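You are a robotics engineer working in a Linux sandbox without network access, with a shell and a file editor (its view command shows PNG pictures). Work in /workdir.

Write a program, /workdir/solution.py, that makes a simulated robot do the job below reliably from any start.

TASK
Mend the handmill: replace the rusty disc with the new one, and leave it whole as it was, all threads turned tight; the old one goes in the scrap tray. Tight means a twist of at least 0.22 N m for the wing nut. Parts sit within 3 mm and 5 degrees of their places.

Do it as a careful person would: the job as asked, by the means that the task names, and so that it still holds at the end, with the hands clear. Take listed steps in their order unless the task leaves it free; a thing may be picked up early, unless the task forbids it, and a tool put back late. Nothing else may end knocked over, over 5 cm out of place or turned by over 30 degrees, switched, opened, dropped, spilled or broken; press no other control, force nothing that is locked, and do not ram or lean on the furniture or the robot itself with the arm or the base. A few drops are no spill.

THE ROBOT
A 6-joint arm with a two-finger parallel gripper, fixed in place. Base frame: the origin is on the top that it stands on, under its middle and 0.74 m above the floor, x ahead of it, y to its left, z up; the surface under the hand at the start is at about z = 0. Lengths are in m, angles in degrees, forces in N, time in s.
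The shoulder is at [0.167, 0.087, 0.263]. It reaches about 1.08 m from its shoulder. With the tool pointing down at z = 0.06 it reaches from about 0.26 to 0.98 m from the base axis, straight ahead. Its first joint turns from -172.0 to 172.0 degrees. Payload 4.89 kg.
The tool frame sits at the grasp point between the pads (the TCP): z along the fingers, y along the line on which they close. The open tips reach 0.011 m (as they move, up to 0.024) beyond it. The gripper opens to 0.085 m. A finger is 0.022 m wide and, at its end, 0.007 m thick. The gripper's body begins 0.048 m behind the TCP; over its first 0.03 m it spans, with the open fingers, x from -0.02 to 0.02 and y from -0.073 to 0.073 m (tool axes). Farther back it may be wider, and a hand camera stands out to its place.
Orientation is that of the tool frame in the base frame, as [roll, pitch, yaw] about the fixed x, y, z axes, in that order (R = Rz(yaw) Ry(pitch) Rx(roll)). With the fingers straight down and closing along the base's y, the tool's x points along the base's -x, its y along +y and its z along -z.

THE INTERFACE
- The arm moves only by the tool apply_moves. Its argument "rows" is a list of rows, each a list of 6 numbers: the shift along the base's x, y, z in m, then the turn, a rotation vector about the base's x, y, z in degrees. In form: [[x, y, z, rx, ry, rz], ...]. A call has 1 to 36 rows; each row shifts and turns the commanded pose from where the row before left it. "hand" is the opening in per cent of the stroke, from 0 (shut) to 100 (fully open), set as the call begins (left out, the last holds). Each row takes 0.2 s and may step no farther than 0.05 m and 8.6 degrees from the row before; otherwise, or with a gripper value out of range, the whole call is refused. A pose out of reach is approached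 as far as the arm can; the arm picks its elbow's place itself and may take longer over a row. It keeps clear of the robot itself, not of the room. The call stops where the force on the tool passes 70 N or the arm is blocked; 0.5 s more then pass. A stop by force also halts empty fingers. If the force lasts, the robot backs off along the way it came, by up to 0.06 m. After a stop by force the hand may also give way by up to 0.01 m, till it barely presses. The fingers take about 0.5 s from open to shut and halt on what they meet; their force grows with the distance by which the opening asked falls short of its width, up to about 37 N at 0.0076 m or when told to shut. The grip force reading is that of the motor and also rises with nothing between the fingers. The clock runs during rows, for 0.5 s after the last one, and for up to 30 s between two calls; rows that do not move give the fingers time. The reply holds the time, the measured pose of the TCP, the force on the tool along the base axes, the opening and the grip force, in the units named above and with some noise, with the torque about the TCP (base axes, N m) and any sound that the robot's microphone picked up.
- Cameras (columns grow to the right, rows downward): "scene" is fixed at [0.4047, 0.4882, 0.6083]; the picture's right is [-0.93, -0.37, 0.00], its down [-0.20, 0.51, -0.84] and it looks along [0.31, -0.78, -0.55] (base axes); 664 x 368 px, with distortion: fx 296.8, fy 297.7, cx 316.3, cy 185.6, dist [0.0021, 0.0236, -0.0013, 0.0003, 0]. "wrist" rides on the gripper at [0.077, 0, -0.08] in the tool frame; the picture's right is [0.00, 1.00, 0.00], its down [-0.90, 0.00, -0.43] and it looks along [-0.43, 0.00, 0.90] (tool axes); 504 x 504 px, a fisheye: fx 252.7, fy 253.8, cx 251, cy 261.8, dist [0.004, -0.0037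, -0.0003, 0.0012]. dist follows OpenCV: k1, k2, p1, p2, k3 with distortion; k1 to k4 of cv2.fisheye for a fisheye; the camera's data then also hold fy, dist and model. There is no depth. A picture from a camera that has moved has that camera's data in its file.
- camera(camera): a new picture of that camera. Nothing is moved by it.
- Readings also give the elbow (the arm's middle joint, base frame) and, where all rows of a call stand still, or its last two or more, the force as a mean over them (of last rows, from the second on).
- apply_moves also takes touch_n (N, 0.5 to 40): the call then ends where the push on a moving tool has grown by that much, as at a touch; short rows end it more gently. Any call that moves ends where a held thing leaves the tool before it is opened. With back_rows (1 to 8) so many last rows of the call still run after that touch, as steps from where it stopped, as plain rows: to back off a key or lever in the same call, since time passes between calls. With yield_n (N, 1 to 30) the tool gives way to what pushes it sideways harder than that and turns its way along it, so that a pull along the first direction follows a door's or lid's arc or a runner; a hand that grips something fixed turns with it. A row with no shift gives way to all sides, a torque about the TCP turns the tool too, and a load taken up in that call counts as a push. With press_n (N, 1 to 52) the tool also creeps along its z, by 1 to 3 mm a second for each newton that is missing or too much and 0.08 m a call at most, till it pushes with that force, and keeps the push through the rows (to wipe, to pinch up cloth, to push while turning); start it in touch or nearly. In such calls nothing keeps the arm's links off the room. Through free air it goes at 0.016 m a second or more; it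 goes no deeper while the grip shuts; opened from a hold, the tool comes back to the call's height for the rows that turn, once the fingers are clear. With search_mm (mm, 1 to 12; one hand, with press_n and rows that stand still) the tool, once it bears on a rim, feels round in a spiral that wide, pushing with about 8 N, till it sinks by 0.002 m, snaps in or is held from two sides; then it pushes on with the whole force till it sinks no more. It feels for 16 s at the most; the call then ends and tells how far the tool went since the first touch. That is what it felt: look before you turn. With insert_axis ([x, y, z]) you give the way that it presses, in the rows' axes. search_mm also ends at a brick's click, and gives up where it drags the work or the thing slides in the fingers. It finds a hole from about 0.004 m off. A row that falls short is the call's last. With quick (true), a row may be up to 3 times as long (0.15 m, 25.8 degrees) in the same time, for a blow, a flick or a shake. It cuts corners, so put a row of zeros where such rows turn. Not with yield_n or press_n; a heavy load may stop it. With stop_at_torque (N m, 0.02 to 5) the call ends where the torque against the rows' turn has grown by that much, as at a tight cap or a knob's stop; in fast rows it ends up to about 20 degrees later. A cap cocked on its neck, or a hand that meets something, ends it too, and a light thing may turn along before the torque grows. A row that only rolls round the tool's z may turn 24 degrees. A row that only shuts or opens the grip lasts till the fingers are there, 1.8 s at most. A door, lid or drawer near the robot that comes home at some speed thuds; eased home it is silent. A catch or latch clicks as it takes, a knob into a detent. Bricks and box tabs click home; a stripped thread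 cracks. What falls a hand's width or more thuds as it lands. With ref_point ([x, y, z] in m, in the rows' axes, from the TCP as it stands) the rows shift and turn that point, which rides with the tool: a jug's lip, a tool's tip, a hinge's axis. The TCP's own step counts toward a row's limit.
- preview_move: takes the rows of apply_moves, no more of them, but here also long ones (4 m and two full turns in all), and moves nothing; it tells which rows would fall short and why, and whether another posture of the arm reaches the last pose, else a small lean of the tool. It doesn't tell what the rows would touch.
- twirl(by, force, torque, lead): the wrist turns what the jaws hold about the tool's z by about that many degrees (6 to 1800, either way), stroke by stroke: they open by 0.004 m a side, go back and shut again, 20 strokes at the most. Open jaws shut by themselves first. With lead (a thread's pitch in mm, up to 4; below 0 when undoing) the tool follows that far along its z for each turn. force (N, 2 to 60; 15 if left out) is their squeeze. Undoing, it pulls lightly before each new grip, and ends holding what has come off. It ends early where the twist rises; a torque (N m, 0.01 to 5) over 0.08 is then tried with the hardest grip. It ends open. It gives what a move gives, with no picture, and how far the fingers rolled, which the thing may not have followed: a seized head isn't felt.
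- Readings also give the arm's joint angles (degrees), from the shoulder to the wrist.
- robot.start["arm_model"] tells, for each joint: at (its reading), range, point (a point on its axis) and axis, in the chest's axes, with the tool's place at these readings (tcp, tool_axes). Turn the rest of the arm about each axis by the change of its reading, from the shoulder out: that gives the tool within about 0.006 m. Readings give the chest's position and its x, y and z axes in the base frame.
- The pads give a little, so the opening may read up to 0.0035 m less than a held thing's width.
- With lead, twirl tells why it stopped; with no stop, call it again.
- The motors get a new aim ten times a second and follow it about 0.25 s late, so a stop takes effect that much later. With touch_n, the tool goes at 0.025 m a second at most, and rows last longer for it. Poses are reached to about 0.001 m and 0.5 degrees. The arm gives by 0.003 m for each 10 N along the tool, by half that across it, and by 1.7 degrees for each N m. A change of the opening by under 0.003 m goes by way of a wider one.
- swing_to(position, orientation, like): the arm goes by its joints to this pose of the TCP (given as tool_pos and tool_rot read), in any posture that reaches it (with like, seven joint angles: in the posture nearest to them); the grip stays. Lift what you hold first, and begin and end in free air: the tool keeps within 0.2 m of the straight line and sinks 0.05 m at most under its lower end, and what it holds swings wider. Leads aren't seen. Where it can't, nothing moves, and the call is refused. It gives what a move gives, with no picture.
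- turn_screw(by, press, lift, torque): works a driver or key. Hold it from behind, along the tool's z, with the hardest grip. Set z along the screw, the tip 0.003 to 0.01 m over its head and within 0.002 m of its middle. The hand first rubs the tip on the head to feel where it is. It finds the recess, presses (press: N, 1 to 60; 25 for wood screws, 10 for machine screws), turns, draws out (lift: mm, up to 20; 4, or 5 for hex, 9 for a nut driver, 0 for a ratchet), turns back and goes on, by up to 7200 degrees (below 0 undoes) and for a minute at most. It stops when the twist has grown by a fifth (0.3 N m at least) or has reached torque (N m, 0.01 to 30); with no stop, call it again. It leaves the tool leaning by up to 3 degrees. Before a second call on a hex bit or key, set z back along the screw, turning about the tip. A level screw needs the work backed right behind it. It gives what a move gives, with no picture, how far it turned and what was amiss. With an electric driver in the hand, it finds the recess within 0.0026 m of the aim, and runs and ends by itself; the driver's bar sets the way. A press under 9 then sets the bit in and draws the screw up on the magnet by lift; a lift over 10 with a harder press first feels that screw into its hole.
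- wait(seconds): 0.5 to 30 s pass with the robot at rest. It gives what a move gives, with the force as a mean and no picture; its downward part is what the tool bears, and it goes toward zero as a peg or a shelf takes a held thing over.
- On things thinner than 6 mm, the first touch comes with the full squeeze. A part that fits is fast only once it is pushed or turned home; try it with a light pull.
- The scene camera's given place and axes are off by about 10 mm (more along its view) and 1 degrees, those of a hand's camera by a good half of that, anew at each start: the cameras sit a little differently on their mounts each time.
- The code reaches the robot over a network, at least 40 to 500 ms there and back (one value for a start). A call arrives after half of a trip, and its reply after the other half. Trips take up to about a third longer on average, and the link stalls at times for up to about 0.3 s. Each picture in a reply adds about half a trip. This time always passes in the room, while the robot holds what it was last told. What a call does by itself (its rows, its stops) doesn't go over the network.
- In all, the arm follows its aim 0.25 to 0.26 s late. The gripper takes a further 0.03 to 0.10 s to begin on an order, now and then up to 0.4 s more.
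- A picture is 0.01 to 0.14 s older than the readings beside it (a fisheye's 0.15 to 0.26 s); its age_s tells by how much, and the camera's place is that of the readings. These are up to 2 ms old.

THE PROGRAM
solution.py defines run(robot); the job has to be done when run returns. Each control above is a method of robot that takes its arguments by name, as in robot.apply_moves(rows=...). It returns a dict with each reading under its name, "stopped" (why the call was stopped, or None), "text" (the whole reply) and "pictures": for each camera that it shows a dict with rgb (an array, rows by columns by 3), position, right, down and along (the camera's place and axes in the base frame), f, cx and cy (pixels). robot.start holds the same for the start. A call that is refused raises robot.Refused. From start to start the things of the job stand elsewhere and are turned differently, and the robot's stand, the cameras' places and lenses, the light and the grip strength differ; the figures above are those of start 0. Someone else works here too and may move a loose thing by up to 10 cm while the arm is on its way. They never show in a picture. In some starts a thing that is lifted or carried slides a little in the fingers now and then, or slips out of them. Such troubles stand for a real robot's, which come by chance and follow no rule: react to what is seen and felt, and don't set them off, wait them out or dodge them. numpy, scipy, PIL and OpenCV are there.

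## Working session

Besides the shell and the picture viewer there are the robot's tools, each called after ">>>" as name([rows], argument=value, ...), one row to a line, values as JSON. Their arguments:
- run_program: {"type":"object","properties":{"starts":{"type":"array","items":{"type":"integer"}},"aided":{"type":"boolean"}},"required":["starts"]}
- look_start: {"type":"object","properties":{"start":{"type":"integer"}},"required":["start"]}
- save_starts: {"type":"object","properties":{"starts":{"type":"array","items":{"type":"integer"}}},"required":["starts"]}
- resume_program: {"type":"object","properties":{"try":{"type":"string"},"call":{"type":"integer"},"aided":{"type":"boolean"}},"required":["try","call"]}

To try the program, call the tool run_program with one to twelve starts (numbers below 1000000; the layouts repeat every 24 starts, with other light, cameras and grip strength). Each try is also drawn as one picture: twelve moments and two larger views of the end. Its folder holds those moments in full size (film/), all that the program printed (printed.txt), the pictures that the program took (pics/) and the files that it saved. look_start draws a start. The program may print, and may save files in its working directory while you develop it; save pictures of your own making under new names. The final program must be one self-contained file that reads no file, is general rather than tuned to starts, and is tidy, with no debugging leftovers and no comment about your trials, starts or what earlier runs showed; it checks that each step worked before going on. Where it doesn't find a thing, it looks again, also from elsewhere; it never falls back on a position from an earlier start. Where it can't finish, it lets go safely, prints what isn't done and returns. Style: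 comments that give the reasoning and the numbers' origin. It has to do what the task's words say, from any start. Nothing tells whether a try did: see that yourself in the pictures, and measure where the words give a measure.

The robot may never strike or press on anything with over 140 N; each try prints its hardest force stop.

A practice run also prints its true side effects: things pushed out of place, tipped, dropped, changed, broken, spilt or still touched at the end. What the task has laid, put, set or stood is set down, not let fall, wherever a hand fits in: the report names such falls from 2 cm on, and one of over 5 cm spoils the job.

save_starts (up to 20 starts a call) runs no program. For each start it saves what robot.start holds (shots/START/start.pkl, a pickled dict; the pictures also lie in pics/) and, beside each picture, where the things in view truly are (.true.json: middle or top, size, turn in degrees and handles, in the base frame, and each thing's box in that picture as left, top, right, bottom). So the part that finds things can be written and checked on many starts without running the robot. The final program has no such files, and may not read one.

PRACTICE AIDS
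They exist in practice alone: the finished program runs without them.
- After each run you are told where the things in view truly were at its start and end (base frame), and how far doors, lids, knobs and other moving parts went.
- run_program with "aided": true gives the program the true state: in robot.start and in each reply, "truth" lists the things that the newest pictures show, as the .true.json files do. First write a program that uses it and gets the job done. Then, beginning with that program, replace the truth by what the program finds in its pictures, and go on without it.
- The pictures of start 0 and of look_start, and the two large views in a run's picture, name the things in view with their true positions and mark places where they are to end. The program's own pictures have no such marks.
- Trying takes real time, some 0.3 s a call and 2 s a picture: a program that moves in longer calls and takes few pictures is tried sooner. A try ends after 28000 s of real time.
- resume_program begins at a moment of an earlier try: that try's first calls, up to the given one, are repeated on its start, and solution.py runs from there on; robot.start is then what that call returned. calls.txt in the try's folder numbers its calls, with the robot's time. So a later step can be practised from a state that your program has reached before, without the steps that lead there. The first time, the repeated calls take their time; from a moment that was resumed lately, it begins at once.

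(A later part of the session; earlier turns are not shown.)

```bash
cd /workdir; ls; ls runs | tail -20; cat runs/040_start1070/log.txt | cut -c1-220 | tail -150
```

```text
dev
pics
runs
shots
solution.py
start0
038_start3019
038_start3021
038_start3023
039_start3000
039_start3002
039_start3004
039_start3006
039_start3008
039_start3010
039_start3012
039_start3014
039_start3018
039_start3020
039_start3022
040_start1056
040_start1058
040_start1062
040_start1064
040_start1067
040_start1070
  #278 529s fit_part.sink.feel_down n11 dz-30.0 rz0 touch=4 -> [ 259.  -348.2  133.8] j-99.9 F[ 0.3 -1.4 -3.7] T[0.01, -0.02, 0.01] g31.6/42 stopped in row 7: TOUCH
529s sink:  0.01119393800375057
  #279 530s fit_part.sink n1 dz12.8 rz-0  -> [ 258.9 -347.8  146.4] j-99.9 F[-0.1 -0.7 -4.1] T[-0.02, 0.03, 0.02] g31.6/42 
  #280 532s fit_part.sink.feel_down n11 dz-30.0 rz0 touch=4 -> [ 259.7 -347.9  134.6] j-99.8 F[ 0.  -0.6 -2.5] T[-0.02, -0.01, 0.02] g31.6/42 stopped in row 7: TOUCH
  #281 543s fit_part.sink n3 dz0.0 rz0 press=8 searc=3 -> [ 262.5 -346.4  131.8] j-104.1 F[ 0.  -0.3  4.4] T[-0.04, -0.03, 0.19] g31.4/42 the tool went since the first touch: [0.0028, 0.0019, -0.0023] stopped in row 3: i
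  #282 544s fit_part.sink.feel_down n6 dz-18.0 rz0 touch=4 -> [ 262.5 -346.4  131.9] j-104.1 F[-1.  -0.4 -2.4] T[0.02, -0.01, 0.15] g31.4/42 stopped in row 2: TOUCH
544s sink:  0.009293938003750557
  #283 546s fit_part.sink n7 dz14.7 rz40  -> [ 259.6 -348.2  146.1] j-144.5 F[-0.5 -0.4 -3.8] T[0.0, -0.02, -0.03] g31.4/42 
  #284 548s fit_part.sink.feel_down n11 dz-30.0 rz0 touch=4 -> [ 259.5 -349.   139.7] j-144.6 F[ 0.4 -0.1 -3.8] T[0.06, 0.0, 0.05] g31.4/42 stopped in row 5: TOUCH
  #285 556s fit_part.sink n3 dz0.0 rz0 press=8 searc=3 -> [ 259.9 -344.5  135.7] j-143.3 F[0.  1.5 4. ] T[-0.01, -0.05, 0.0] g31.4/42 the tool went since the first touch: [0.0004, 0.0043, -0.0039] stopped in row 3: it sa
  #286 557s fit_part.sink.feel_down n6 dz-18.0 rz0 touch=4 -> [ 259.9 -344.7  135.5] j-143.3 F[-0.4  0.5 -2.6] T[0.0, -0.02, 0.01] g31.4/41 stopped in row 2: TOUCH
557s sink:  0.012893938003750577
  #287 559s fit_part n4 dz28.0 rz0  -> [ 260.  -343.   162.6] j-143.2 F[-0.4 -0.5 -2.8] T[0.02, -0.01, 0.06] g31.4/42 
559s fit_part: new disc False
559s sits_well: new disc False held <3.4 0.2 36.6 y-90.0 t171.8> share 0.94 held:err [0.3 0.7 0.8] yaw 10.4 truetilt 8
559s free_place: [445. -63.  10.]
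  #291 567s park.set_down.travel n28 dz-88.8 rz47  -> [446.  -64.5  75.4] j-143.1 F[ 0.1  1.  -3.5] T[-0.01, 0.02, 0.0] g31.4/42 
  #292 570s park.set_down.feel_down n13 dz-50.0 rz0 touch=3 -> [446.1 -65.2  53.4] j-143.1 F[-0.6 -0.6 -3.4] T[-0.02, -0.02, -0.02] g31.4/42 stopped in row 8: TOUCH
  #293 571s park.set_down.let_go.open n1 dz0.0 rz0 hand=56.5 -> [446.1 -65.1  53.5] j-143.1 F[ 0.  -0.  -0.7] T[0.0, -0.05, 0.01] g48.2/0 
  #294 572s park.set_down.let_go n3 dz45.0 rz0  -> [446.4 -65.1  98.3] j-143.1 F[ 0.1  0.6 -0.3] T[-0.01, 0.02, 0.0] g48.2/0 
572s set_down: new disc True
572s park: new disc True
  #296 576s locate_mill.look_at.travel n15 dz121.6 rz-40  -> [ 318.  -306.9  219.1] j-139.5 F[-0.6 -0.5  0.6] T[0.02, 0.01, -0.01] g48.2/0 
  #299 578s locate_mill.look_at.travel n3 dz0.2 rz0  -> [ 244.3 -291.8  219.8] j-150.6 F[-0.2  1.  -0.6] T[-0.01, 0.0, -0.02] g48.2/0 
    fit <258.4 -349.2 0.0 y-69.8 t0.0> 0.55
578s locate_mill: <258.4 -349.2 0.0 y-69.8 t0.0> err [-0.7 -0.9 -0. ] 0.2
  #302 583s locate.look_at.travel n14 dz-86.5 rz50  -> [380.9 -33.3 136.1] j-151.0 F[-0.2  0.4  0.4] T[-0.03, 0.01, -0.03] g48.2/0 
  #305 586s locate.look_at.travel n4 dz-0.6 rz0  -> [450.1   8.2 134.8] j-139.4 F[ 0.3 -0.2 -1. ] T[0.01, -0.03, -0.02] g48.2/0 
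586s make_out: <445.7 -63.5 10.4 y9.5 t0.0> 1.00
586s locate: new disc <445.7 -63.5 10.4 y9.5 t0.0> err [-0.3 -0.5  0.4] yaw 0.5 truetilt 0
  #309 590s take.close_on.travel n6 dz-59.4 rz-21 hand=58.8 -> [443.9 -63.5  73.5] j-129.1 F[-0.4 -0.4 -1.3] T[0.0, -0.03, 0.0] g49.7/0 
  #310 592s take.close_on.feel_down n6 dz-30.0 rz0 touch=5 -> [444.8 -63.4  44.2] j-129.1 F[0.9 0.7 0. ] T[0.01, -0.03, -0.02] g49.7/0 
  #311 594s take.close_on.grip n3 dz0.0 rz0 hand=23.5 -> [444.7 -63.4  44.4] j-129.1 F[-0.4  0.3  1.2] T[0.06, -0.02, 0.04] g32.0/41 
594s close_on: new disc True
  #312 595s take n4 dz30.0 rz0  -> [444.  -62.9  73.6] j-129.1 F[-1.3  0.8 -3.1] T[0.02, 0.0, -0.05] g32.0/42 
595s take: new disc True
  #315 602s fit_part.travel n30 dz77.8 rz-34  -> [ 258.6 -348.9  152.3] j-145.0 F[-0.2  0.6 -3.8] T[0.0, 0.01, 0.0] g32.0/42 
602s sits_well: new disc True held <0.3 -0.0 34.0 y-90.0 t180.0> share 0.91 held:err [-0.6 -0.1  0.3] yaw 0.2 truetilt 0
  #318 605s fit_part.sink n1 dz-8.1 rz-0  -> [ 258.7 -348.8  143.1] j-145.0 F[-0.8 -0.3 -3.2] T[0.02, -0.02, -0.02] g32.0/42 
  #319 607s fit_part.sink.feel_down n11 dz-30.0 rz0 touch=4 -> [ 258.9 -348.8  133.7] j-144.9 F[-0.8  0.1 -2.1] T[-0.01, -0.02, 0.01] g32.0/42 stopped in row 5: TOUCH
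607s sink:  0.01371861237672925
  #320 610s fit_part.sink n7 dz10.3 rz-45  -> [ 260.  -349.1  143.9] j-100.0 F[ 0.2 -0.2 -3.2] T[-0.01, 0.02, 0.01] g32.0/42 
  #321 612s fit_part.sink.feel_down n11 dz-30.0 rz0 touch=4 -> [ 257.7 -348.8  120.5] j-100.4 F[-0.6  1.3 -3.1] T[-0.02, -0.01, 0.0] g32.0/41 stopped in row 11: TOUCH
612s sink:  0.0005186123767292328
  #322 614s fit_part.let_go.open n1 dz0.0 rz0 hand=56.5 -> [ 257.7 -348.9  120.6] j-100.4 F[ 0.  -0.3 -0.5] T[0.02, -0.05, -0.03] g48.3/0 
  #323 615s fit_part.let_go n3 dz45.0 rz0  -> [ 257.8 -348.8  165.8] j-100.4 F[ 0.1 -0.7  0. ] T[-0.02, -0.03, 0.02] g48.3/0 
  #325 617s fit_part.excess.travel n4 dz-9.6 rz-0 hand=18.8 -> [ 258.5 -350.5  157. ] j-100.0 F[-0.6  0.   0.4] T[0.02, 0.01, -0.04] g16.4/0 
  #326 620s fit_part.excess.feel_down n10 dz-28.0 rz0 touch=3 -> [ 258.2 -349.7  136.2] j-100.0 F[0.  0.  0.9] T[0.01, 0.03, 0.01] g16.4/0 stopped in row 9: TOUCH
  #327 621s fit_part.excess n2 dz30.0 rz0  -> [ 257.9 -351.   166.2] j-100.1 F[1.8 0.  0.7] T[0.02, 0.0, 0.02] g16.4/0 
621s excess: new disc 0.00034309887057409894
621s fit_part: new disc True
621s move: new disc 
  #329 623s square_up.locate_mill.look_at.travel n5 dz53.8 rz20  -> [ 332.2 -341.7  221.5] j-109.5 F[ 0.3  0.5 -0.2] T[-0.04, 0.0, 0.02] g16.4/0 
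  #332 625s square_up.locate_mill.look_at.travel n4 dz-0.4 rz-0  -> [ 279.1 -281.5  219.1] j-114.4 F[-0.6  0.6 -0.2] T[0.02, 0.03, 0.0] g16.4/0 
    fit <258.3 -349.1 0.0 y-70.0 t0.0> 0.60
625s locate_mill: <258.3 -349.1 0.0 y-70.0 t0.0> err [-0.8 -0.8 -0. ] 0.0
625s square_up:  
  #335 628s locate_mill.look_at.travel n2 dz0.2 rz-0  -> [ 278.2 -280.6  219.4] j-114.4 F[ 0.   0.3 -0.6] T[-0.03, -0.03, -0.02] g16.4/0 
  #338 630s locate_mill.look_at.travel n3 dz0.1 rz0  -> [ 329.9 -338.9  217.7] j-109.6 F[-0.3 -0.3  0.8] T[-0.01, -0.02, -0.02] g16.4/0 
    fit <258.2 -348.9 0.0 y-70.0 t0.0> 0.60
630s locate_mill: <258.2 -348.9 0.0 y-70.0 t0.0> err [-0.9 -0.6 -0. ] 0.0
  #341 634s locate.look_at.travel n11 dz-73.2 rz35  -> [ 464.6 -175.4  145.2] j-115.9 F[0.4 0.5 0.5] T[0.04, -0.01, 0.01] g16.4/0 
  #344 637s locate.look_at.travel n4 dz0.3 rz-0  -> [ 545.  -195.1  144.4] j-111.5 F[ 0.4  0.3 -0.4] T[0.0, -0.02, 0.0] g16.4/0 
637s make_out: <489.8 -243.0 -0.4 y140.0 t0.0> 0.80
637s locate: yoke <489.8 -243.0 -0.4 y-40.0 t0.0> err [-0.2 -0.  -0.4] yaw -0.0 truetilt 0
  #348 640s take.close_on.travel n6 dz-31.2 rz-25 hand=30.6 -> [ 488.8 -244.1  115.6] j-95.2 F[-0.2  0.1  0.2] T[0.01, 0.03, 0.0] g26.5/0 
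  #349 642s take.close_on.feel_down n7 dz-30.0 rz0 touch=5 -> [ 488.6 -242.1   85.2] j-95.1 F[ 0.  -0.6 -0.9] T[0.02, -0.05, 0.0] g26.5/0 
  #350 644s take.close_on.grip n3 dz0.0 rz0 hand=0 -> [ 488.5 -242.1   85.4] j-95.1 F[-0.1  0.2  0.2] T[0.03, 0.03, 0.0] g7.7/42 
644s close_on: yoke True
  #351 647s take n10 dz72.0 rz0  -> [ 489.6 -241.8  156.8] j-95.0 F[-0.2  0.9 -2.6] T[0.03, 0.02, 0.02] g7.7/42 
647s take: yoke True
  #354 652s fit_part.travel n20 dz87.0 rz-30  -> [ 256.6 -349.5  244. ] j-100.2 F[-1.2  0.4 -2.7] T[-0.01, 0.04, -0.02] g7.7/42 
652s sits_well: yoke True held <-0.3 -0.0 85.8 y-90.0 t180.0> share 0.76 held:err [-0.4 -0.1 -0.8] yaw 0.2 truetilt 0
  #356 654s fit_part.sink n1 dz-8.0 rz0  -> [ 257.1 -348.3  236. ] j-100.1 F[ 0.1  0.2 -3.1] T[0.02, 0.01, 0.0] g7.7/42 
  #357 660s fit_part.sink.feel_down n27 dz-78.0 rz0 touch=4 -> [ 257.8 -348.1  163.4] j-100.0 F[-0.3  1.  -2.7] T[-0.04, 0.02, 0.02] g7.7/42 stopped in row 27: TOUCH
660s sink:  -0.00040041752464081704
  #358 662s fit_part.let_go.open n1 dz0.0 rz0 hand=28.2 -> [ 257.8 -348.1  163.6] j-100.0 F[-0.2  0.1 -0.9] T[0.0, 0.0, -0.02] g23.5/0 
  #359 663s fit_part.let_go n3 dz45.0 rz0  -> [ 257.8 -348.1  208.6] j-100.0 F[-0.2 -0.3 -0.1] T[-0.01, 0.01, 0.02] g23.5/0 
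  #361 664s fit_part.excess.travel n2 dz-8.4 rz0 hand=0 -> [ 257.4 -347.7  200.6] j-100.0 F[-0.1  0.8  0.3] T[-0.01, 0.0, -0.01] g0.0/34 
  #362 667s fit_part.excess.feel_down n10 dz-28.0 rz0 touch=3 -> [ 257.8 -347.5  179.8] j-100.0 F[ 0.3 -0.5  0. ] T[0.01, 0.0, 0.0] g0.0/34 stopped in row 9: TOUCH
  #363 668s fit_part.excess n2 dz30.0 rz0  -> [ 258.6 -346.7  211. ] j-99.8 F[ 0.3 -0.8  0.2] T[-0.04, -0.02, -0.04] g0.0/34 
668s excess: yoke -0.00020000000000000573
668s fit_part: yoke True
668s move: yoke 
  #365 670s locate_mill.look_at.travel n4 dz10.2 rz20  -> [ 278.7 -278.4  218.2] j-114.1 F[ 0.4 -0.9  0. ] T[0.0, -0.01, 0.01] g0.0/34 
  #368 673s locate_mill.look_at.travel n4 dz0.4 rz0  -> [ 331.4 -341.1  217.8] j-109.3 F[-0.1  0.  -0.4] T[-0.01, -0.01, -0.01] g0.0/34 
    fit <258.2 -348.7 0.0 y-70.1 t0.0> 0.55
673s locate_mill: <258.2 -348.7 0.0 y-70.1 t0.0> err [-0.9 -0.4 -0. ] -0.1
  #371 679s locate.look_at.travel n20 dz-88.1 rz77  -> [356.7 157.6 131.8] j-112.2 F[-0.4  0.1 -0.2] T[-0.02, 0.02, 0.01] g0.0/34 
  #374 681s locate.look_at.travel n2 dz-0.1 rz-5  -> [387.3 163.1 133.2] j-107.3 F[ 0.2 -0.1  0.6] T[-0.01, 0.0, -0.01] g0.0/34 
  #377 685s locate.look_round.travel n9 dz168.2 rz7  -> [515.4  51.2 299.4] j-130.2 F[ 0.5  0.1 -0.5] T[-0.02, 0.01, 0.03] g0.0/34 
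  #380 689s locate.look_round.travel n12 dz0.2 rz-85  -> [514.6  52.9 299.1] j-45.2 F[0.7 0.1 0.4] T[0.0, 0.05, 0.03] g0.0/34 
  #383 693s locate.look_round.travel n13 dz0.2 rz-90  -> [514.2  52.  299.6] j44.7 F[0.1 0.8 0.1] T[0.01, -0.02, -0.03] g0.0/34 
  #386 697s locate.look_round.travel n12 dz0.1 rz-85  -> [514.9  51.8 299.1] j130.0 F[-0.1  1.   0.6] T[-0.02, 0.0, 0.0] g0.0/34 
  #389 705s locate.look_at.travel n20 dz-98.4 rz-38  -> [ 137.5 -327.2  201.5] j78.5 F[-0.1 -0.1  0.1] T[0.02, -0.05, 0.02] g0.0/34 
  #392 707s locate.look_at.travel n3 dz-0.0 rz-3  -> [ 126.2 -381.9  200.4] j80.8 F[-0.6  0.1 -0.1] T[0.01, -0.01, -0.01] g0.0/34 
  #395 713s locate.look_at.travel n19 dz-69.8 rz20  -> [ 548.9 -282.6  131.2] j117.3 F[ 0.5  0.2 -0.2] T[0.01, 0.0, -0.05] g0.0/34 
  #398 715s locate.look_at.travel n2 dz0.0 rz3  -> [ 548.6 -282.9  131.7] j114.3 F[ 0.2 -0.9  0. ] T[0.03, 0.04, 0.02] g0.0/34 
715s make_out: <663.9 -426.0 5.5 y87.4 t0.0> 0.28
715s make_out: <667.8 -419.4 12.8 y126.5 t90.0> 0.33
715s make_out: <707.4 -485.4 9.2 y94.5 t90.0> 0.18
715s make_out: <650.9 -408.8 12.4 y-0.0 t90.0> 0.25
715s make_out: <684.8 -496.7 6.3 y80.8 t90.0> 0.30
715s make_out: <685.9 -481.0 27.3 y92.0 t180.0> 0.22
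715s make_out: <684.9 -427.3 29.4 y90.9 t180.0> 0.14
715s make_out: <683.5 -272.5 27.4 y89.8 t174.7> 0.15
  #401 722s locate.look_at.travel n16 dz69.9 rz-40  -> [ 225.5 -293.5  202.1] j114.0 F[ 0.  -0.1 -0.8] T[0.0, -0.02, 0.01] g0.0/34 
  #404 724s locate.look_at.travel n4 dz-0.2 rz-0  -> [ 202.5 -373.6  200.9] j109.3 F[ 0.  -0.8 -0.2] T[-0.04, 0.01, 0.01] g0.0/34 
  #407 728s locate.look_round.travel n4 dz98.7 rz-12  -> [ 259.9 -350.6  298.6] j130.5 F[-0.1  0.   0.5] T[-0.02, -0.01, -0.02] g0.0/34 
  #410 732s locate.look_round.travel n12 dz0.4 rz85  -> [ 257.9 -349.5  299.2] j44.7 F[ 0.2 -0.3  0.3] T[-0.03, 0.0, -0.01] g0.0/34 
  #413 736s locate.look_round.travel n13 dz0.2 rz90  -> [ 258.  -348.7  298.5] j-45.1 F[-0.1  0.3  1.1] T[-0.01, 0.0, 0.02] g0.0/34 
  #416 740s locate.look_round.travel n12 dz0.4 rz85  -> [ 257.5 -348.8  298.7] j-130.2 F[-0.3 -0.3  0. ] T[0.01, 0.02, -0.01] g0.0/34 
  #419 749s locate.look_at.travel n22 dz-168.3 rz67  -> [355.3 155.9 129.7] j-112.8 F[ 0.6 -0.2  0.3] T[0.01, -0.02, 0.0] g0.0/33 
  #422 751s locate.look_at.travel n3 dz0.4 rz-4  -> [394.1 163.7 131. ] j-107.8 F[-0.1 -0.5 -0.6] T[-0.02, 0.0, -0.03] g0.0/34 
  #425 761s locate.look_at.travel n36 dz118.7 rz-206  -> [ 337.  -667.5  249.5] j14.5 F[0.2 0.1 0.7] T[0.03, -0.03, 0.01] g0.0/34 
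  #426 763s locate.look_at.travel n6 dz-118.6 rz-12  -> [ 327.8 -738.2  133.5] j25.3 F[ 0.5 -0.1 -0.5] T[0.01, 0.01, 0.0] g0.0/34 
  #429 765s locate.look_at.travel n2 dz-0.5 rz-5  -> [ 329.8 -738.8  132.4] j30.4 F[-0.1  0.4  0.3] T[-0.01, -0.01, -0.01] g0.0/33 
765s make_out: <329.4 -585.9 3.8 y2.3 t0.0> 0.82
765s make_out: <487.3 -767.9 5.1 y121.4 t0.0> 0.33
765s make_out: <585.0 -804.2 3.3 y138.5 t0.0> 0.19
765s make_out: <577.1 -790.5 16.2 y172.9 t90.0> 0.29
765s make_out: <468.9 -834.0 13.5 y0.2 t90.0> 0.28
765s make_out: <501.2 -777.1 13.4 y4.7 t89.4> 0.18
765s make_out: <447.9 -795.8 11.9 y101.0 t90.0> 0.26
765s make_out: <574.5 -790.1 15.9 y-3.5 t90.0> 0.25
765s make_out: <451.3 -745.4 13.7 y96.7 t90.0> 0.23
765s make_out: <330.5 -591.3 26.8 y40.5 t180.0> 0.34
765s make_out: <451.9 -747.7 27.7 y88.4 t180.0> 0.21
765s make_out: <495.6 -773.7 28.2 y118.0 t180.0> 0.17
  #432 775s locate.look_at.travel n25 dz69.7 rz123  -> [ 542.2 -280.3  200.6] j-56.9 F[ 0.   0.3 -0.2] T[-0.05, 0.0, 0.0] g0.0/34 
  #435 777s locate.look_at.travel n2 dz0.2 rz-4  -> [ 542.3 -282.2  200.4] j-53.0 F[-0.2  0.1  0.8] T[0.0, 0.0, 0.02] g0.0/34 
777s make_out: <483.9 -474.3 1.6 y68.3 t0.0> 0.35
777s make_out: <486.7 -422.2 4.6 y70.1 t0.0> 0.21
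777s make_out: <490.8 -528.5 12.2 y84.1 t90.0> 0.13
777s make_out: <503.0 -405.1 12.3 y176.0 t90.0> 0.29
777s make_out: <491.0 -466.9 13.0 y85.4 t90.0> 0.21
777s make_out: <485.8 -412.7 12.7 y47.5 t90.0> 0.32
777s make_out: <473.8 -535.8 15.3 y100.1 t90.0> 0.14
777s make_out: <350.9 -355.9 12.5 y144.5 t90.0> 0.12
777s make_out: <480.0 -470.9 29.3 y86.3 t180.0> 0.28
777s make_out: <500.9 -407.7 27.4 y0.2 t180.0> 0.16
777s make_out: <353.5 -332.4 29.0 y108.0 t180.0> 0.00
  #438 786s locate.look_at.travel n24 dz-69.8 rz-106  -> [  67.3 -674.6  133.4] j-3.4 F[ 0.1 -0.5 -1.3] T[0.01, 0.01, -0.02] g0.0/34 
  #441 788s locate.look_at.travel n2 dz-0.5 rz-7  -> [  65.5 -673.6  132.4] j3.5 F[0.7 0.1 0.8] T[0.0, 0.0, -0.01] g0.0/34 
788s make_out: <-103.4 -611.4 12.5 y143.7 t90.0> 0.32
788s locate RAISED Stuck the wing nut cannot be found
788s move RAISED Stuck the wing nut cannot be found
  #443 791s withdraw.open n1 dz0.0 rz0 hand=18.8 -> [  65.6 -673.6  132.5] j3.4 F[-0.2  0.1  0.1] T[-0.01, -0.01, 0.0] g15.8/0 
  #444 793s withdraw n5 dz168.4 rz-0  -> [  64.  -672.1  298.9] j3.3 F[ 0.5 -0.4 -0.1] T[0.0, 0.0, -0.01] g15.8/0 
793s withdraw:  
```

```bash
cd /workdir/dev; cat mk.sh; cat p4.py
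```

```text
cd /workdir/dev; cat p1.py p2.py p3.py p4.py > sol.py
if [ "$1" = final ]; then cp sol.py ../solution.py; else cat sol.py dbg.py > ../solution.py; fi
python3 -m pyflakes sol.py 2>/dev/null; python3 -c "import ast;ast.parse(open('/workdir/solution.py').read())"


# ---------------------------------------------------------------- the job

TRIES = 6
PITCH = 0.00125   # M8
NUT_FREE = 0.136  # height of a nut's foot where its thread begins, 6.4 turns over its seat
TIGHT = 0.5       # N m: the 0.22 asked for, with ample room for the noise of the reading
FORK = 0.022      # at this gap the nut's hub is free and the fingers' edges bear on its wings,
FORK_LAG = 37     # which then trail the tool by so many degrees;
FORK_LEAD = 15    # the fingers are put in so far round toward that
HOME = 0.004      # a part in the hand that rests less high over its seat than this is in
NUT_REACH = 0.24  # nearer to the base axis the hand cannot roll freely over a nut
LEANS = (-30, 60)  # how far the hand can lean at the table, with its camera below and above
MILL_CUES = [(steel, WHOLE_MILL), (rust, [(DISC, DISC_SEAT)])]
TRAY_CUES = [(red, [(TRAY, Pose())])]


@dataclass(eq=False)
class Part:
    """A loose part: how it looks, how it is held and where it was last seen."""
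    name: str
    solids: list
    colour: callable
    height: float
    widths: tuple        # between the fingers as they close along its x, which is usual, and its y
    hold: float          # of the tool point over its foot: the tips just clear what is below
    perch: float         # the height at which it would lodge if it fell on the mill
    period: int = 180    # the turn after which it looks the same
    cell: float = 0.002  # of the plan on which it is looked for
    rests: tuple = (Pose(),)  # the ways in which it can lie, the best first
    handle: float = 0.0  # the height of its wings or knob
    seat: Pose = None    # its pose in the mill's frame, while it is on the mill
    pose: Pose = None    # its pose in the room otherwise
    leads: tuple = ()    # more places to look, after it has slipped

    @property
    def width(self):
        return self.widths[0]

    def spot(self, views, rest, centre, half, count):
        """Guesses at its pose, with their scores; a wide search is coarser."""
        yaws = range(0, 180, 6) if self.period == 180 else (0,)
        cell = self.cell * (0.8 + 1.6 * half)
        found = spot(views, [(self.colour, [(self.solids, rest)])], centre, half, cell, yaws, count)
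        return [(score, pose * rest) for score, pose in found if score > 0.3]

    def grip(self, yaw=0, lean=0):
        """A tool pose, in the part's frame, in which it can be held; a leaning one reaches nearer."""
        upright = pointing_down((self.hold + 0.0025 * (lean != 0)) * UP, 90 + yaw)
        return upright * Pose((0, 0, 0.015)) * Pose(R=turn('y', lean)) * Pose((0, 0, -0.015))

    def grips(self, pose):
        """The tool poses in which it can be gripped as it lies, each with the width to expect."""
        if pose.tilt < 45:
            return {pose * self.grip(yaw, lean): self.widths[yaw // 90 % 2]
                    for yaw in range(0, 360, min(self.period, 90)) for lean in (0, -15, 15)}
        # Toppled, its handle lies just over the table, where only a corner of the pads gets at it.
        return {pointing_down(pose(self.handle * UP), pose.yaw + side) * Pose(R=turn('y', lean))
                * Pose((0.007 * np.sign(lean), 0, 0.004 - fingertips(self.width))): self.width
                for side in (-90, 90) for lean in (0, *LEANS)}

    def rest(self, held):
        """The best way to set it down out of a grip, given how far the hand can lean."""
        def strain(rest):
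            up = (rest.R @ held.R.T)[2]
            return max(abs(np.degrees(np.arctan2(up[0], -up[2])) - np.mean(LEANS)), np.ptp(LEANS) / 2 + 8)

        return min(self.rests, key=strain)


def wing_nut(seat):
    sides = [Pose((0, 0.012 * side, 0.0075), turn('x', 90 * side)) for side in (-1, 1)]
    upside_down = Pose((0, 0, 0.024), turn('x', 180))
    return Part('wing nut', NUT, steel, height=0.024, widths=(0.042, 0.015), hold=0.0255, perch=NUT_FREE,
                cell=0.0012, rests=(Pose(), *sides, upside_down), handle=0.018, seat=seat)


def yoke(seat):
    sides = [Pose((0, 0.039 * side, 0.011), turn('x', 87 * side)) for side in (-1, 1)]
    return Part('yoke', YOKE, steel, height=0.078, widths=(0.008, 0.028), hold=0.085, perch=0.078,
                rests=(Pose(), *sides), handle=0.067, seat=seat)


def disc(name, colour, seat):
    return Part(name, DISC, colour, height=0.026, widths=(0.032, 0.032), hold=0.034, perch=0.093,
                period=45, seat=seat)


class Job:
    def __init__(self, robot):
        self.robot, self.arm = robot, Arm(robot)
        self.fix = np.zeros(6)
        self.mill = self.tray = None
        self.nuts, self.yoke = [wing_nut(seat) for seat in NUT_SEATS], yoke(YOKE_SEAT)
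        self.old, self.new = disc('rusty disc', rust, DISC_SEAT), disc('new disc', steel, None)
        self.parts = [self.new, self.old, self.yoke, *self.nuts]
        self.in_work = None
        self.held = Pose()        # the held part's pose in the tool's frame
        self.drawn = np.zeros(3)  # how far the mill was drawn from its place

    # ---- getting about

    def clear(self, point):
        """The tool's safe height: over the mill's 0.152, else over the parked yoke's 0.088."""
        hang = max(0.025, np.linalg.norm(self.held.t) if self.arm.width else 0)
        way = [point, self.arm.wide(Pose(np.r_[point[:2], CRUISE])).t]
        return hang + (0.1 if self.mill and apart(way, self.mill.t).min() > 0.21 else 0.17)

    def go(self, pose, **options):
        if not self.arm.travel(pose, self.clear, **options):
            raise Stuck('the arm cannot get to where it has to go')

    def room_at(self, points):
        """How far some points are from the nearest thing that stands tall."""
        cells = (np.atleast_2d(points)[:, 1::-1] - self.map[0, 0, 1::-1]) / 0.005
        return ndimage.map_coordinates(self.clearance, cells.T, order=1)

    def awkward(self, pose):
        """A cost for a tool pose: too near something tall or the wrist's end, leaning, far to roll."""
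        hand = pose([(0.11, 0, -0.08), (0, -0.075, -0.06), (0, 0.075, -0.06), (-0.05, 0, -0.08)])
        cost = np.maximum(0.05 - self.room_at(hand), 0).sum()
        if pose.tilt < 160:  # the wrist stands out, and the forearm must still pass over the mill
            wrist, forearm = self.arm.wrist(pose)
            cost += max(0.1 - self.room_at(wrist)[0], 0) + 4 * max(0.26 - forearm, 0)
        cost += np.maximum(0.13 - apart(hand, self.mill.t), 0)[hand[:, 2] < 0.17].sum()
        cost += max(0.19 - apart(hand[0], self.arm.axis), 0) + 0.005 * (180 - pose.tilt)
        roll = self.arm.roll(pose)
        return cost + (abs(roll) > ROLL_LIMIT) + 2e-5 * abs(roll - self.arm.roll(self.arm.aim))

    def crowding(self, part, centre):
        """A cost for tool poses and gaps near centre: how deep the hand would stand in other things."""
        tops = relief(self.surroundings(part) + [(PLINTH, self.mill)], centre, 0.32, 0.004)[0]

        def cost(pose, gap):
            depth = (tops - relief([(PALM + fingers(gap + 0.018), pose)], centre, 0.32, 0.004, -1)[0]).max()
            return 1 + 10 * depth if depth > 0 else 0

        return cost

    def best(self, poses, extra=lambda pose: 0):
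        """The least awkward of some tool poses that the arm can reach."""
        for pose in sorted(poses, key=lambda pose: self.awkward(pose) + extra(pose)):
            if abs(self.arm.roll(pose)) < ROLL_LIMIT + 3 and self.arm.route(pose, self.clear):
                return pose
        raise Stuck('a place is out of reach')

    # ---- looking

    def picture(self):
        view = View(self.robot.camera(camera='wrist')['pictures']['wrist'], self.fix)
        view.hand = [(fingers(self.arm.gap), self.arm.tool)]
        return view

    def lookout(self, pose):
        return self.arm.wide(at_least(pose, self.clear(pose.t)))

    def look_from(self, pose):
        self.arm.travel(self.lookout(pose), self.clear, 1)  # a picture from short of there is of use too
        return self.picture()

    def look_round(self, centre, height, rolls=(-130, -45, 45, 130)):
        """Pictures to all sides from over a place."""
        point = self.arm.wide(Pose(np.r_[centre[:2], height])).t
        rolls = sorted(rolls, reverse=bool(self.arm.roll(self.arm.aim) > 0))
        return [self.look_from(self.arm.rolled(point, roll)) for roll in rolls]

    def look_at(self, target, height, sides=(-0.04, 0.04)):
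        """Pictures from either side of a target, with the camera as nearly over it as may be."""
        def cost(pose):
            return self.awkward(pose) + max(abs(pose.inv()(target)[0] - 0.065) - 0.025, 0)

        above = [self.arm.rolled(np.r_[target[:2], height], roll) for roll in range(-150, 151, 30)]
        options = [[self.lookout(pose * Pose((-0.06, side, 0))) for side in sides] for pose in above]
        poses = min(options, key=lambda poses: max(map(cost, poses)))
        poses.sort(key=lambda pose: apart(pose.t, self.arm.aim.t))
        return [self.look_from(pose) for pose in poses]

    def assembly(self, without=None):
        """The mill with what is on it now, in its own frame."""
        return [(BODY, Pose())] + [(DULL_DISC if part is self.old else part.solids, part.seat)
                                   for part in self.parts if part.seat and part is not without]

    def lying_about(self, but):
        return [part for part in self.parts if part.pose and not part.seat and part is not but]

    def surroundings(self, part):
        """What may hide a part or stand behind it."""
        loose = [(other.solids, other.pose) for other in self.lying_about(part) if other is not self.old]
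        return loose + [(solids, self.mill * seat) for solids, seat in self.assembly(part)]

    def find_mill(self):
        """The mill is steel around a patch of rust. Any one picture may show it, to about 3 cm."""
        views = [View(picture) for picture in self.robot.start['pictures'].values()]
        for centre in (self.arm.tool.t, (0.42, 0), (0.35, 0.25), (0.35, -0.25), None):
            score, pose = likeliest(spot([view], MILL_CUES, (0.35, 0, 0), 0.6, 0.006, range(0, 360, 10))[0]
                                    for view in views)
            if score > 0.32:  # the mill scores about 0.5, anything else in the room about 0.2
                return pose
            if centre is not None:
                views = self.look_round(centre, 0.36)
        raise Stuck('the mill is nowhere to be seen')

    def survey(self):
        """Calibrate the wrist camera and find the mill, the new disc, the tray and free places."""
        self.arm.open(STROKE)
        centre = self.find_mill().t
        views = self.look_round(centre, 0.33)
        self.mill = spot(views, MILL_CUES, centre, 0.15, 0.004, range(0, 360, 6))[0][1]
        # Views from other places and heights pin down what rolling alone leaves open.
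        for x, height, rolls in ((0.12, 0.3, (-100, 100)), (-0.2, 0.27, (-120, 0, 120))):
            views += self.look_round(self.mill((x, -0.03, 0)), height, rolls)
        self.fix, support = calibrate(views, self.mill.t)
        if support < 60:
            raise Stuck('the table shows too little grain to calibrate the camera')
        self.tray = spot(views, TRAY_CUES, self.mill.t, 0.6, 0.005, range(0, 180, 10))[0][1]
        self.map_table(views)
        self.new.pose = spot(views, [(steel, [(DISC, Pose())])], self.mill.t + 0.005 * UP, 0.6, 0.004)[0][1]

    def map_table(self, views):
        """Map the level places, on the parts board and the bare table, and what stands tall."""
        self.map = grid(self.mill.t, 0.7, 0.005)
        bare = ndimage.binary_closing(plan(views, table_wood, self.map) > 0.1, iterations=3)
        score, board = spot(views, [(board_wood, [(BOARD, Pose())])], self.mill((-0.4, 0, 0)),
                            0.3, 0.006, range(0, 180, 4))[0]
        on_board = (abs(board.inv()(self.map)[..., :2]) < (0.125, 0.145)).all(2) & (score > 0.55)
        self.floor = 0.01 * on_board
        self.flat = 0.005 * np.maximum(*map(ndimage.distance_transform_edt, (bare & ~on_board, on_board)))
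        # All that is not known to be table, such as walls and the leaflet, counts as tall.
        known = bare | on_board
        for centre, radius in ((self.mill.t, 0.15), (self.tray.t, 0.115), (self.arm.axis, 0.27)):
            known |= apart(self.map, centre) < radius
        known = ndimage.binary_fill_holes(ndimage.binary_closing(known, iterations=8))
        self.clearance = 0.005 * ndimage.distance_transform_edt(known)
        self.arm.keep_to(self.map[self.clearance > 0.13])  # the camera stands out by 0.11

    def locate_mill(self):
        """The mill stands loose, so it is measured again before each piece of work on it."""
        parts, play = self.assembly(), (5, 5, 0, 0, 0, 3)
        for height in (0.22, 0.26, 0.3):
            views = self.look_at(self.mill.t + 0.1 * UP, height)
            share, pose = fit(views, parts, self.mill, play)
            if share < 0.5:
                yaws = self.mill.yaw + np.arange(-45, 46, 3)
                guess = spot(views, [(steel, parts)], self.mill.t, 0.13, 0.003, yaws)[0][1]
                share, pose = likeliest([(share, pose), fit(views, parts, guess, play)])
            if share > 0.35:  # a false match has under 0.2
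                moved, self.mill = apart(pose.t, self.mill.t), pose
                if moved < 0.03:
                    return views
        raise Stuck('the mill cannot be made out')

    def locate_tray(self):
        for height in (CRUISE, 0.3, None):
            views = self.look_at(self.tray.t, height, (0,)) if height else self.look_round(self.mill.t, 0.36)
            score, pose = spot(views, TRAY_CUES, self.tray.t, 0.2, 0.003, range(0, 180, 5))[0]
            if score > 0.5:
                moved, self.tray = apart(pose.t, self.tray.t), pose
                if moved < 0.04:
                    return
        raise Stuck('the scrap tray cannot be found')

    def make_out(self, part, views, guess):
        """Refine a guess at a part. Rust shows no sharp outline, so it is matched by area."""
        if part is self.old:
            return likeliest(spot(views, [(rust, [(DISC, Pose())])], guess.t + dz * UP, 0.012, 0.001)[0]
                             for dz in (-0.005, 0, 0.005, 0.01, 0.015))
        model, others = [(part.solids, Pose())], self.surroundings(part)
        lean = 8 if part is self.new or guess.tilt > 45 else 2
        share, pose = fit(views, model, guess, (4, 4, 6, lean, lean, 6), others)
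        flat = Pose(pose.t, turn('z', pose.yaw - guess.yaw) @ guess.R)
        if np.linalg.norm(row(flat, pose)[3:]) < 5:  # within the error of the fit, so it lies flat
            share, pose = fit(views, model, flat, (2, 2, 3, 0, 0, 3), others, reaches=(3, 2))
< truncated lines 277-449 >
... has slipped and is fetched again.')
                self.lose(part)
        raise Stuck(f'the {part.name} would not go where it should')

    def fetch(self, part):
        if not part.seat:
            self.locate(part)
            if part not in self.nuts or part.pose.t[2] < 0.12:
                return self.take(part, part.pose)
            on_stud = level(np.r_[part.pose.t[:2], NUT_FREE], part.pose.yaw)  # it has dropped back onto it
            part.seat = self.mill.inv() * on_stud
        return self.unscrew(part) if part in self.nuts else self.take(part, self.mill * part.seat)

    def lose(self, part):
        """A slip may be noticed late, so the part lies somewhere between its last place and the hand."""
        self.arm.open(part.width + 0.018)
        if part.seat:
            return
        below = self.arm.tool * self.held
        part.leads = [part.pose, level(np.r_[(part.pose.t + below.t)[:2] / 2, 0.005], below.yaw)]
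        part.pose = level(np.r_[below.t[:2], 0.005], below.yaw)
        if apart(below.t, self.mill.t) < 0.08:
            part.leads = [at_least(part.pose, part.perch), *part.leads]
            if part is self.new:  # right down in its seat it has no outline of its own, but can be felt
                part.seat = DISC_SEAT
                if abs(self.excess(part)) > 0.0025:
                    part.seat = None

    # ---- the mill as a whole

    def slide_mill(self, shift):
        """Draw the mill along the table by its yoke, which the nuts hold fast; returns how far it went."""
        arm, start = self.arm, self.mill.t
        for _ in range(TRIES):
            way = start + shift - self.mill.t
            if np.linalg.norm(way) < 0.003:
                break
            if np.linalg.norm(way) > 0.055:  # someone else has given it a new place
                return np.zeros(3)
            if self.close_on(self.yoke, self.mill * YOKE_SEAT):
                arm.width, grasp = None, arm.tool.t
                arm.shift(0.004 * UP)  # takes some 12 N off the table, so it slides and doesn't tip
                for _ in range(4):  # the arm gives by some 5 mm before the mill follows
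                    if apart(arm.tool.t, grasp + way) > 0.0015:
                        arm.shift((grasp + way - arm.tool.t) * (1, 1, 0), 0.003, touch_n=40)
                arm.shift(arm.tool.t - arm.aim.t)
                self.mill = Pose(self.mill.t + (arm.tool.t - grasp) * (1, 1, 0), self.mill.R)
                self.let_go(self.yoke)
            self.locate_mill()
        if apart(self.mill.t, start + shift) > 0.012:
            raise Stuck('the mill does not slide')
        return self.mill.t - start

    def make_room(self):
        """A mill too near the base is drawn outward for the time of the work."""
        self.locate_mill()
        stud = min((self.mill(seat.t) for seat in NUT_SEATS), key=lambda point: apart(point, self.arm.axis))
        lack = NUT_REACH - apart(stud, self.arm.axis)
        if lack > 0:
            self.drawn = self.slide_mill(min(lack + 0.006, 0.045) * self.arm.outward(stud))

    # ---- the wing nuts

    def straddle(self, point, yaw, way):
        """Bring the open fingers down round a nut at this yaw of the tool, or half a turn from it,
        as far back as can be for turning that way (1 tightens). Tells whether they got there."""
        arm, back = self.arm, -way * ROLL_LIMIT
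        roll = back + way * (way * (arm.roll(pointing_down(point, yaw)) - back) % 180)
        if np.linalg.norm(arm.tool.t - point) < 0.012:
            arm.open(0.056, [[*(point - arm.aim.t), 0, 0, 0]] + roll_rows(roll - arm.roll(arm.aim)))
            return True
        self.go(raised(arm.rolled(point, roll), 0.03), hand=opening(0.058))
        return not arm.feel_down(0.03, 5, 0.005)

    def fork(self, stud, wings, way):
        """Put the fingers loosely to either side of a nut's wings, whose yaw is given.

        Like that they turn it by form, at any height and with over 1 N m, whereas a grip on the
        wings' tips slips from 0.3 N m on. Tells whether the fingers are in place.
        """
        arm = self.arm
        if not self.straddle(np.r_[stud[:2], NUT_SEATS[0].t[2] + 0.028], wings - FORK_LEAD * way, way):
            return False
        arm.do([STILL] * 3, hand=opening(FORK))
        if arm.gap > FORK + 0.004:
            arm.do([STILL] * 2)
        return arm.gap < FORK + 0.004

    def nut_on(self, nut):
        """The nut on its stud as the camera sees it, or None."""
        foot = self.mill(nut.seat.t)
        views, others = self.look_at(foot, 0.225), self.surroundings(nut)
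        guesses = (level(foot, self.mill.yaw + yaw) for yaw in range(0, 180, 15))
        share, pose = likeliest(fit(views, [(NUT, Pose())], guess, (1.5, 1.5, 3, 0, 0, 12), others,
                                    reaches=(6, 3, 2)) for guess in guesses)
        return pose if share > 0.45 else None  # with the wings elsewhere it is under 0.3

    def unscrew(self, nut):
        """Turn a nut off its stud and lift it clear; tells whether the hand has it."""
        arm, pose = self.arm, self.nut_on(nut)
        if pose is None:
            return False
        foot, wings, empty = self.mill(nut.seat.t), pose.yaw, arm.weigh()
        loose = foot[2] > NUT_FREE - 0.0008
        if not loose:  # it may be tight
            if not self.fork(foot, wings, -1):
                self.let_go(nut)
                return False
            arm.do(roll_rows(-20, 5) + roll_rows(-130, 12), stop_at_torque=1.2)
            wings = arm.tool.yaw - FORK_LAG
        for _ in range(24):
            if not (self.straddle(foot + nut.hold * UP, wings + 90, -1) and arm.grip(nut.width)):
                self.let_go(nut)
                return False
            # As long as the thread holds, a pull of a few mm loads the arm by some 5 N.
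            stroke, loose = 0 if loose else ROLL_LIMIT + arm.roll(arm.aim), False
            arm.do(roll_rows(-stroke) + [[0, 0, 0.0025, 0, 0, 0]] + [STILL] * 3)
            wings = arm.tool.yaw + 90
            foot[:2] += 0.4 * (arm.tool.t + GIVE * (arm.force - empty) - foot)[:2]
            foot[2] = min(foot[2] + PITCH * stroke / 360, NUT_FREE)
            nut.seat = self.mill.inv() * level(foot, wings)
            if arm.force[2] - empty[2] > -1.5:
                arm.shift(0.0025 * UP, still=3)
                if arm.force[2] - empty[2] > -1.5:
                    self.held = nut.grip().inv()
                    nut.seat, nut.pose = None, level(foot, wings)
                    arm.shift(0.02 * UP, 0.005)
                    return True
        raise Stuck('a wing nut does not come off')

    def start_thread(self, nut, stud):
        """Set the held nut on a stud and give it most of a turn; tells whether the thread took."""
        arm = self.arm
        self.go(raised(arm.rolled(stud + nut.hold * UP, -ROLL_LIMIT), 0.024))
        if not self.sits_well(nut) or self.held.tilt < 176:
            return False
        empty = arm.weigh()
        arm.shift((stud - (arm.aim * self.held).t) * (1, 1, 0))
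        if not arm.feel_down((arm.aim * self.held).t[2] - NUT_FREE + 0.005, 3, 0.003):
            return False
        arm.do([STILL] * 3, press_n=8, search_mm=3)
        if abs((arm.tool * self.held).t[2] - NUT_FREE) > 0.0045:
            return False
        if arm.do(roll_rows(ROLL_LIMIT - arm.roll(arm.aim), 15), press_n=5, stop_at_torque=0.2):
            arm.do(roll_rows(-ROLL_LIMIT - arm.roll(arm.aim)))  # it binds, so it sits askew
        arm.shift(0.0045 * UP, still=3)
        return arm.force[2] - empty[2] < -2

    def run_down(self):
        """Turn the fork on to the wrist's end or till the nut is tight; tells whether it is.

        The torque can be read only just after a move, so once it rises the steps are small.
        """
        arm, idle = self.arm, np.inf  # steps since something resisted
        for _ in range(100):
            left = ROLL_LIMIT - arm.roll(arm.aim)
            if left < 3:
                break
            if idle < 12:
                arm.do(roll_rows(3))
                if arm.twist > TIGHT:
                    return True
                idle = 0 if arm.twist > 0.1 else idle + 1
            elif arm.do(roll_rows(left, 15), stop_at_torque=0.2):
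                idle = 0
        return False

    def screw_on(self, nut):
        """Screw the held nut on; tells whether it is tight, and all the way down."""
        arm, seat = self.arm, NUT_SEATS[self.nuts.index(nut)]
        stud = np.r_[self.mill(seat.t)[:2], NUT_FREE]
        if not self.start_thread(nut, stud) and not arm.shift(0.02 * UP, 0.005, touch_n=8):
            return False
        stud[:2] = (stud + arm.tool.t)[:2] / 2
        wings, tight = arm.tool.yaw + 90, False
        height = NUT_FREE - PITCH * (ROLL_LIMIT + arm.roll(arm.tool)) / 360
        while not tight and height > seat.t[2] - 0.003 and self.fork(stud, wings, 1):
            contact = arm.roll(arm.tool) + FORK_LAG - FORK_LEAD
            tight = self.run_down()
            wings = arm.tool.yaw + FORK_LAG
            height -= PITCH * max(arm.roll(arm.tool) - contact, 30) / 360
        nut.seat = at_least(level(seat.t, wings - self.mill.yaw), height)
        home = tight and height < seat.t[2] + 0.001
        if home:
            print(f'A wing nut is turned tight with {arm.twist:.2f} N m.')
        self.let_go(nut)
        return home

    # ---- yoke and disc

    def sink(self, goal, depth, search):
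        """Lower the held part toward the tool pose goal; how far over that it comes to rest."""
        arm, over = self.arm, raised(goal, depth + 0.006)
        arm.do(arm.path([at_least(arm.aim, over.t[2]), over]))
        if not arm.feel_down(depth + 0.012, 4, 0.003):
            return np.inf
        if search and arm.tool.t[2] > goal.t[2] + HOME:
            arm.do([STILL] * 3, press_n=8, search_mm=3, insert_axis=[0, 0, -1])
            arm.feel_down(depth, 4, 0.003)
        return arm.tool.t[2] - goal.t[2]

    def excess(self, part):
        """Feel the top of a part on the mill: how much higher it is than it should be."""
        arm, gap = self.arm, max(part.width - 0.016, 0)
        touch = self.mill(part.seat.t) + (part.height + fingertips(gap)) * UP
        self.go(raised(arm.rolled(touch, arm.roll(arm.aim)), 0.02), hand=opening(gap))
        arm.feel_down(0.028, 3, 0.003)
        excess = arm.tool.t[2] - touch[2]
        arm.shift(0.03 * UP)
        return excess

    def fit_part(self, part):
        """Put the disc on its arbor or the yoke on its studs; tells whether it is home."""
        arm = self.arm
        seat, depth = (YOKE_SEAT, 0.066) if part is self.yoke else (DISC_SEAT, 0.018)

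        def goals():
            return [self.mill * seat * spun(yaw) * self.held.inv() for yaw in range(0, 360, part.period)]

        def reversed_yoke(goal):  # it fits either way, but goes back as it was if the hand has room
            return 0.05 * (part is self.yoke and (goal * self.held).R[:, 0] @ self.mill.R[:, 0] < 0)

        self.go(raised(self.best(goals(), reversed_yoke), depth + 0.014))
        if not self.sits_well(part):
            return False
        # The ribs leave open whether the disc's square hole is in line or 45 degrees off.
        # In line it sinks deeper, even if it catches on the arbor's edge.
        ways = sorted(goals(), key=lambda goal: abs(arm.roll(goal) - arm.roll(arm.aim)))
        ways = [ways[0], self.best(ways[1:3])] if part is self.new else ways[:1]
        rests = {}
        for goal in ways:
            rests[goal] = self.sink(goal, depth, False)
            if rests[goal] < HOME:
                break
        else:
            if not any(self.sink(goal, depth, True) < HOME for goal in sorted(ways, key=rests.get)):
                arm.shift((depth + 0.01) * UP, 0.008)
                return False
        part.seat = seat
        self.let_go(part)
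        excess = self.excess(part)
        if abs(excess) > 0.0025:
            part.seat = raised(seat, excess) if excess > 0 else None
        return part.seat is seat

    def square_up(self):
        """The arbor leaves the disc some 5 degrees of play, so turn it till its ribs are in line."""
        for _ in range(TRIES):
            views = self.locate_mill()
            pose = along_ribs(views, self.mill * DISC_SEAT)
            error = wrap(pose.yaw - self.mill.yaw)
            if abs(error) < 2.5:  # half of what is allowed; the ribs show it to within 1.5
                return
            if self.close_on(self.new, pose):
                self.arm.width = None  # it stays on its seat
                self.arm.do(roll_rows(error, 2) + [STILL], stop_at_torque=0.2)
                self.let_go(self.new)
        if abs(error) > 4:
            raise Stuck('the new disc cannot be turned square')

    # ---- from start to end

    def put_back(self):
        """Return the mill to its place and see that it is whole."""
        self.locate_mill()
        self.slide_mill(-self.drawn)
        if not all(self.nut_on(nut) for nut in self.nuts):
            raise Stuck('a wing nut is not seen on its stud')

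    def withdraw(self):
        """Set down whatever is still held and take the hand clear."""
        arm = self.arm
        try:
            if arm.width and not self.in_work.seat:
                self.park(self.in_work)
        except (Stuck, Slipped, self.robot.Refused):  # any spot will do, but the part must not fall
            arm.width = None
            arm.do(arm.path([arm.wide(at_least(arm.aim, CRUISE))]), touch_n=15)
            arm.feel_down(arm.tool.t[2])
        arm.open(min(arm.gap + 0.016, STROKE))
        arm.do(arm.path([at_least(arm.aim, 0.2), arm.wide(at_least(arm.aim, 0.3))]))

    def mend(self):
        steps = [('find the things', self.survey),
                 ('make room for the hand', self.make_room),
                 *(('take a wing nut off', self.move, nut, self.park) for nut in self.nuts),
                 ('take the yoke off', self.move, self.yoke, self.park),
                 ('scrap the rusty disc', self.move, self.old, self.scrap),
                 ('fit the new disc', self.move, self.new, self.fit_part),
                 ('turn it square', self.square_up),
                 ('put the yoke back', self.move, self.yoke, self.fit_part),
                 *(('screw a wing nut tight', self.move, nut, self.screw_on) for nut in self.nuts),
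                 ('leave the mill whole in its place', self.put_back)]
        for done, (_, step, *arguments) in enumerate(steps):
            try:
                step(*arguments)
            except (Stuck, self.robot.Refused) as reason:
                left = ', '.join(name for name, *_ in steps[done:])
                print(f'Stopped, as {reason}. Not done: {left}.')
                break
        else:
            print('The mill is mended.')
        self.withdraw()


def run(robot):
    Job(robot).mend()
```

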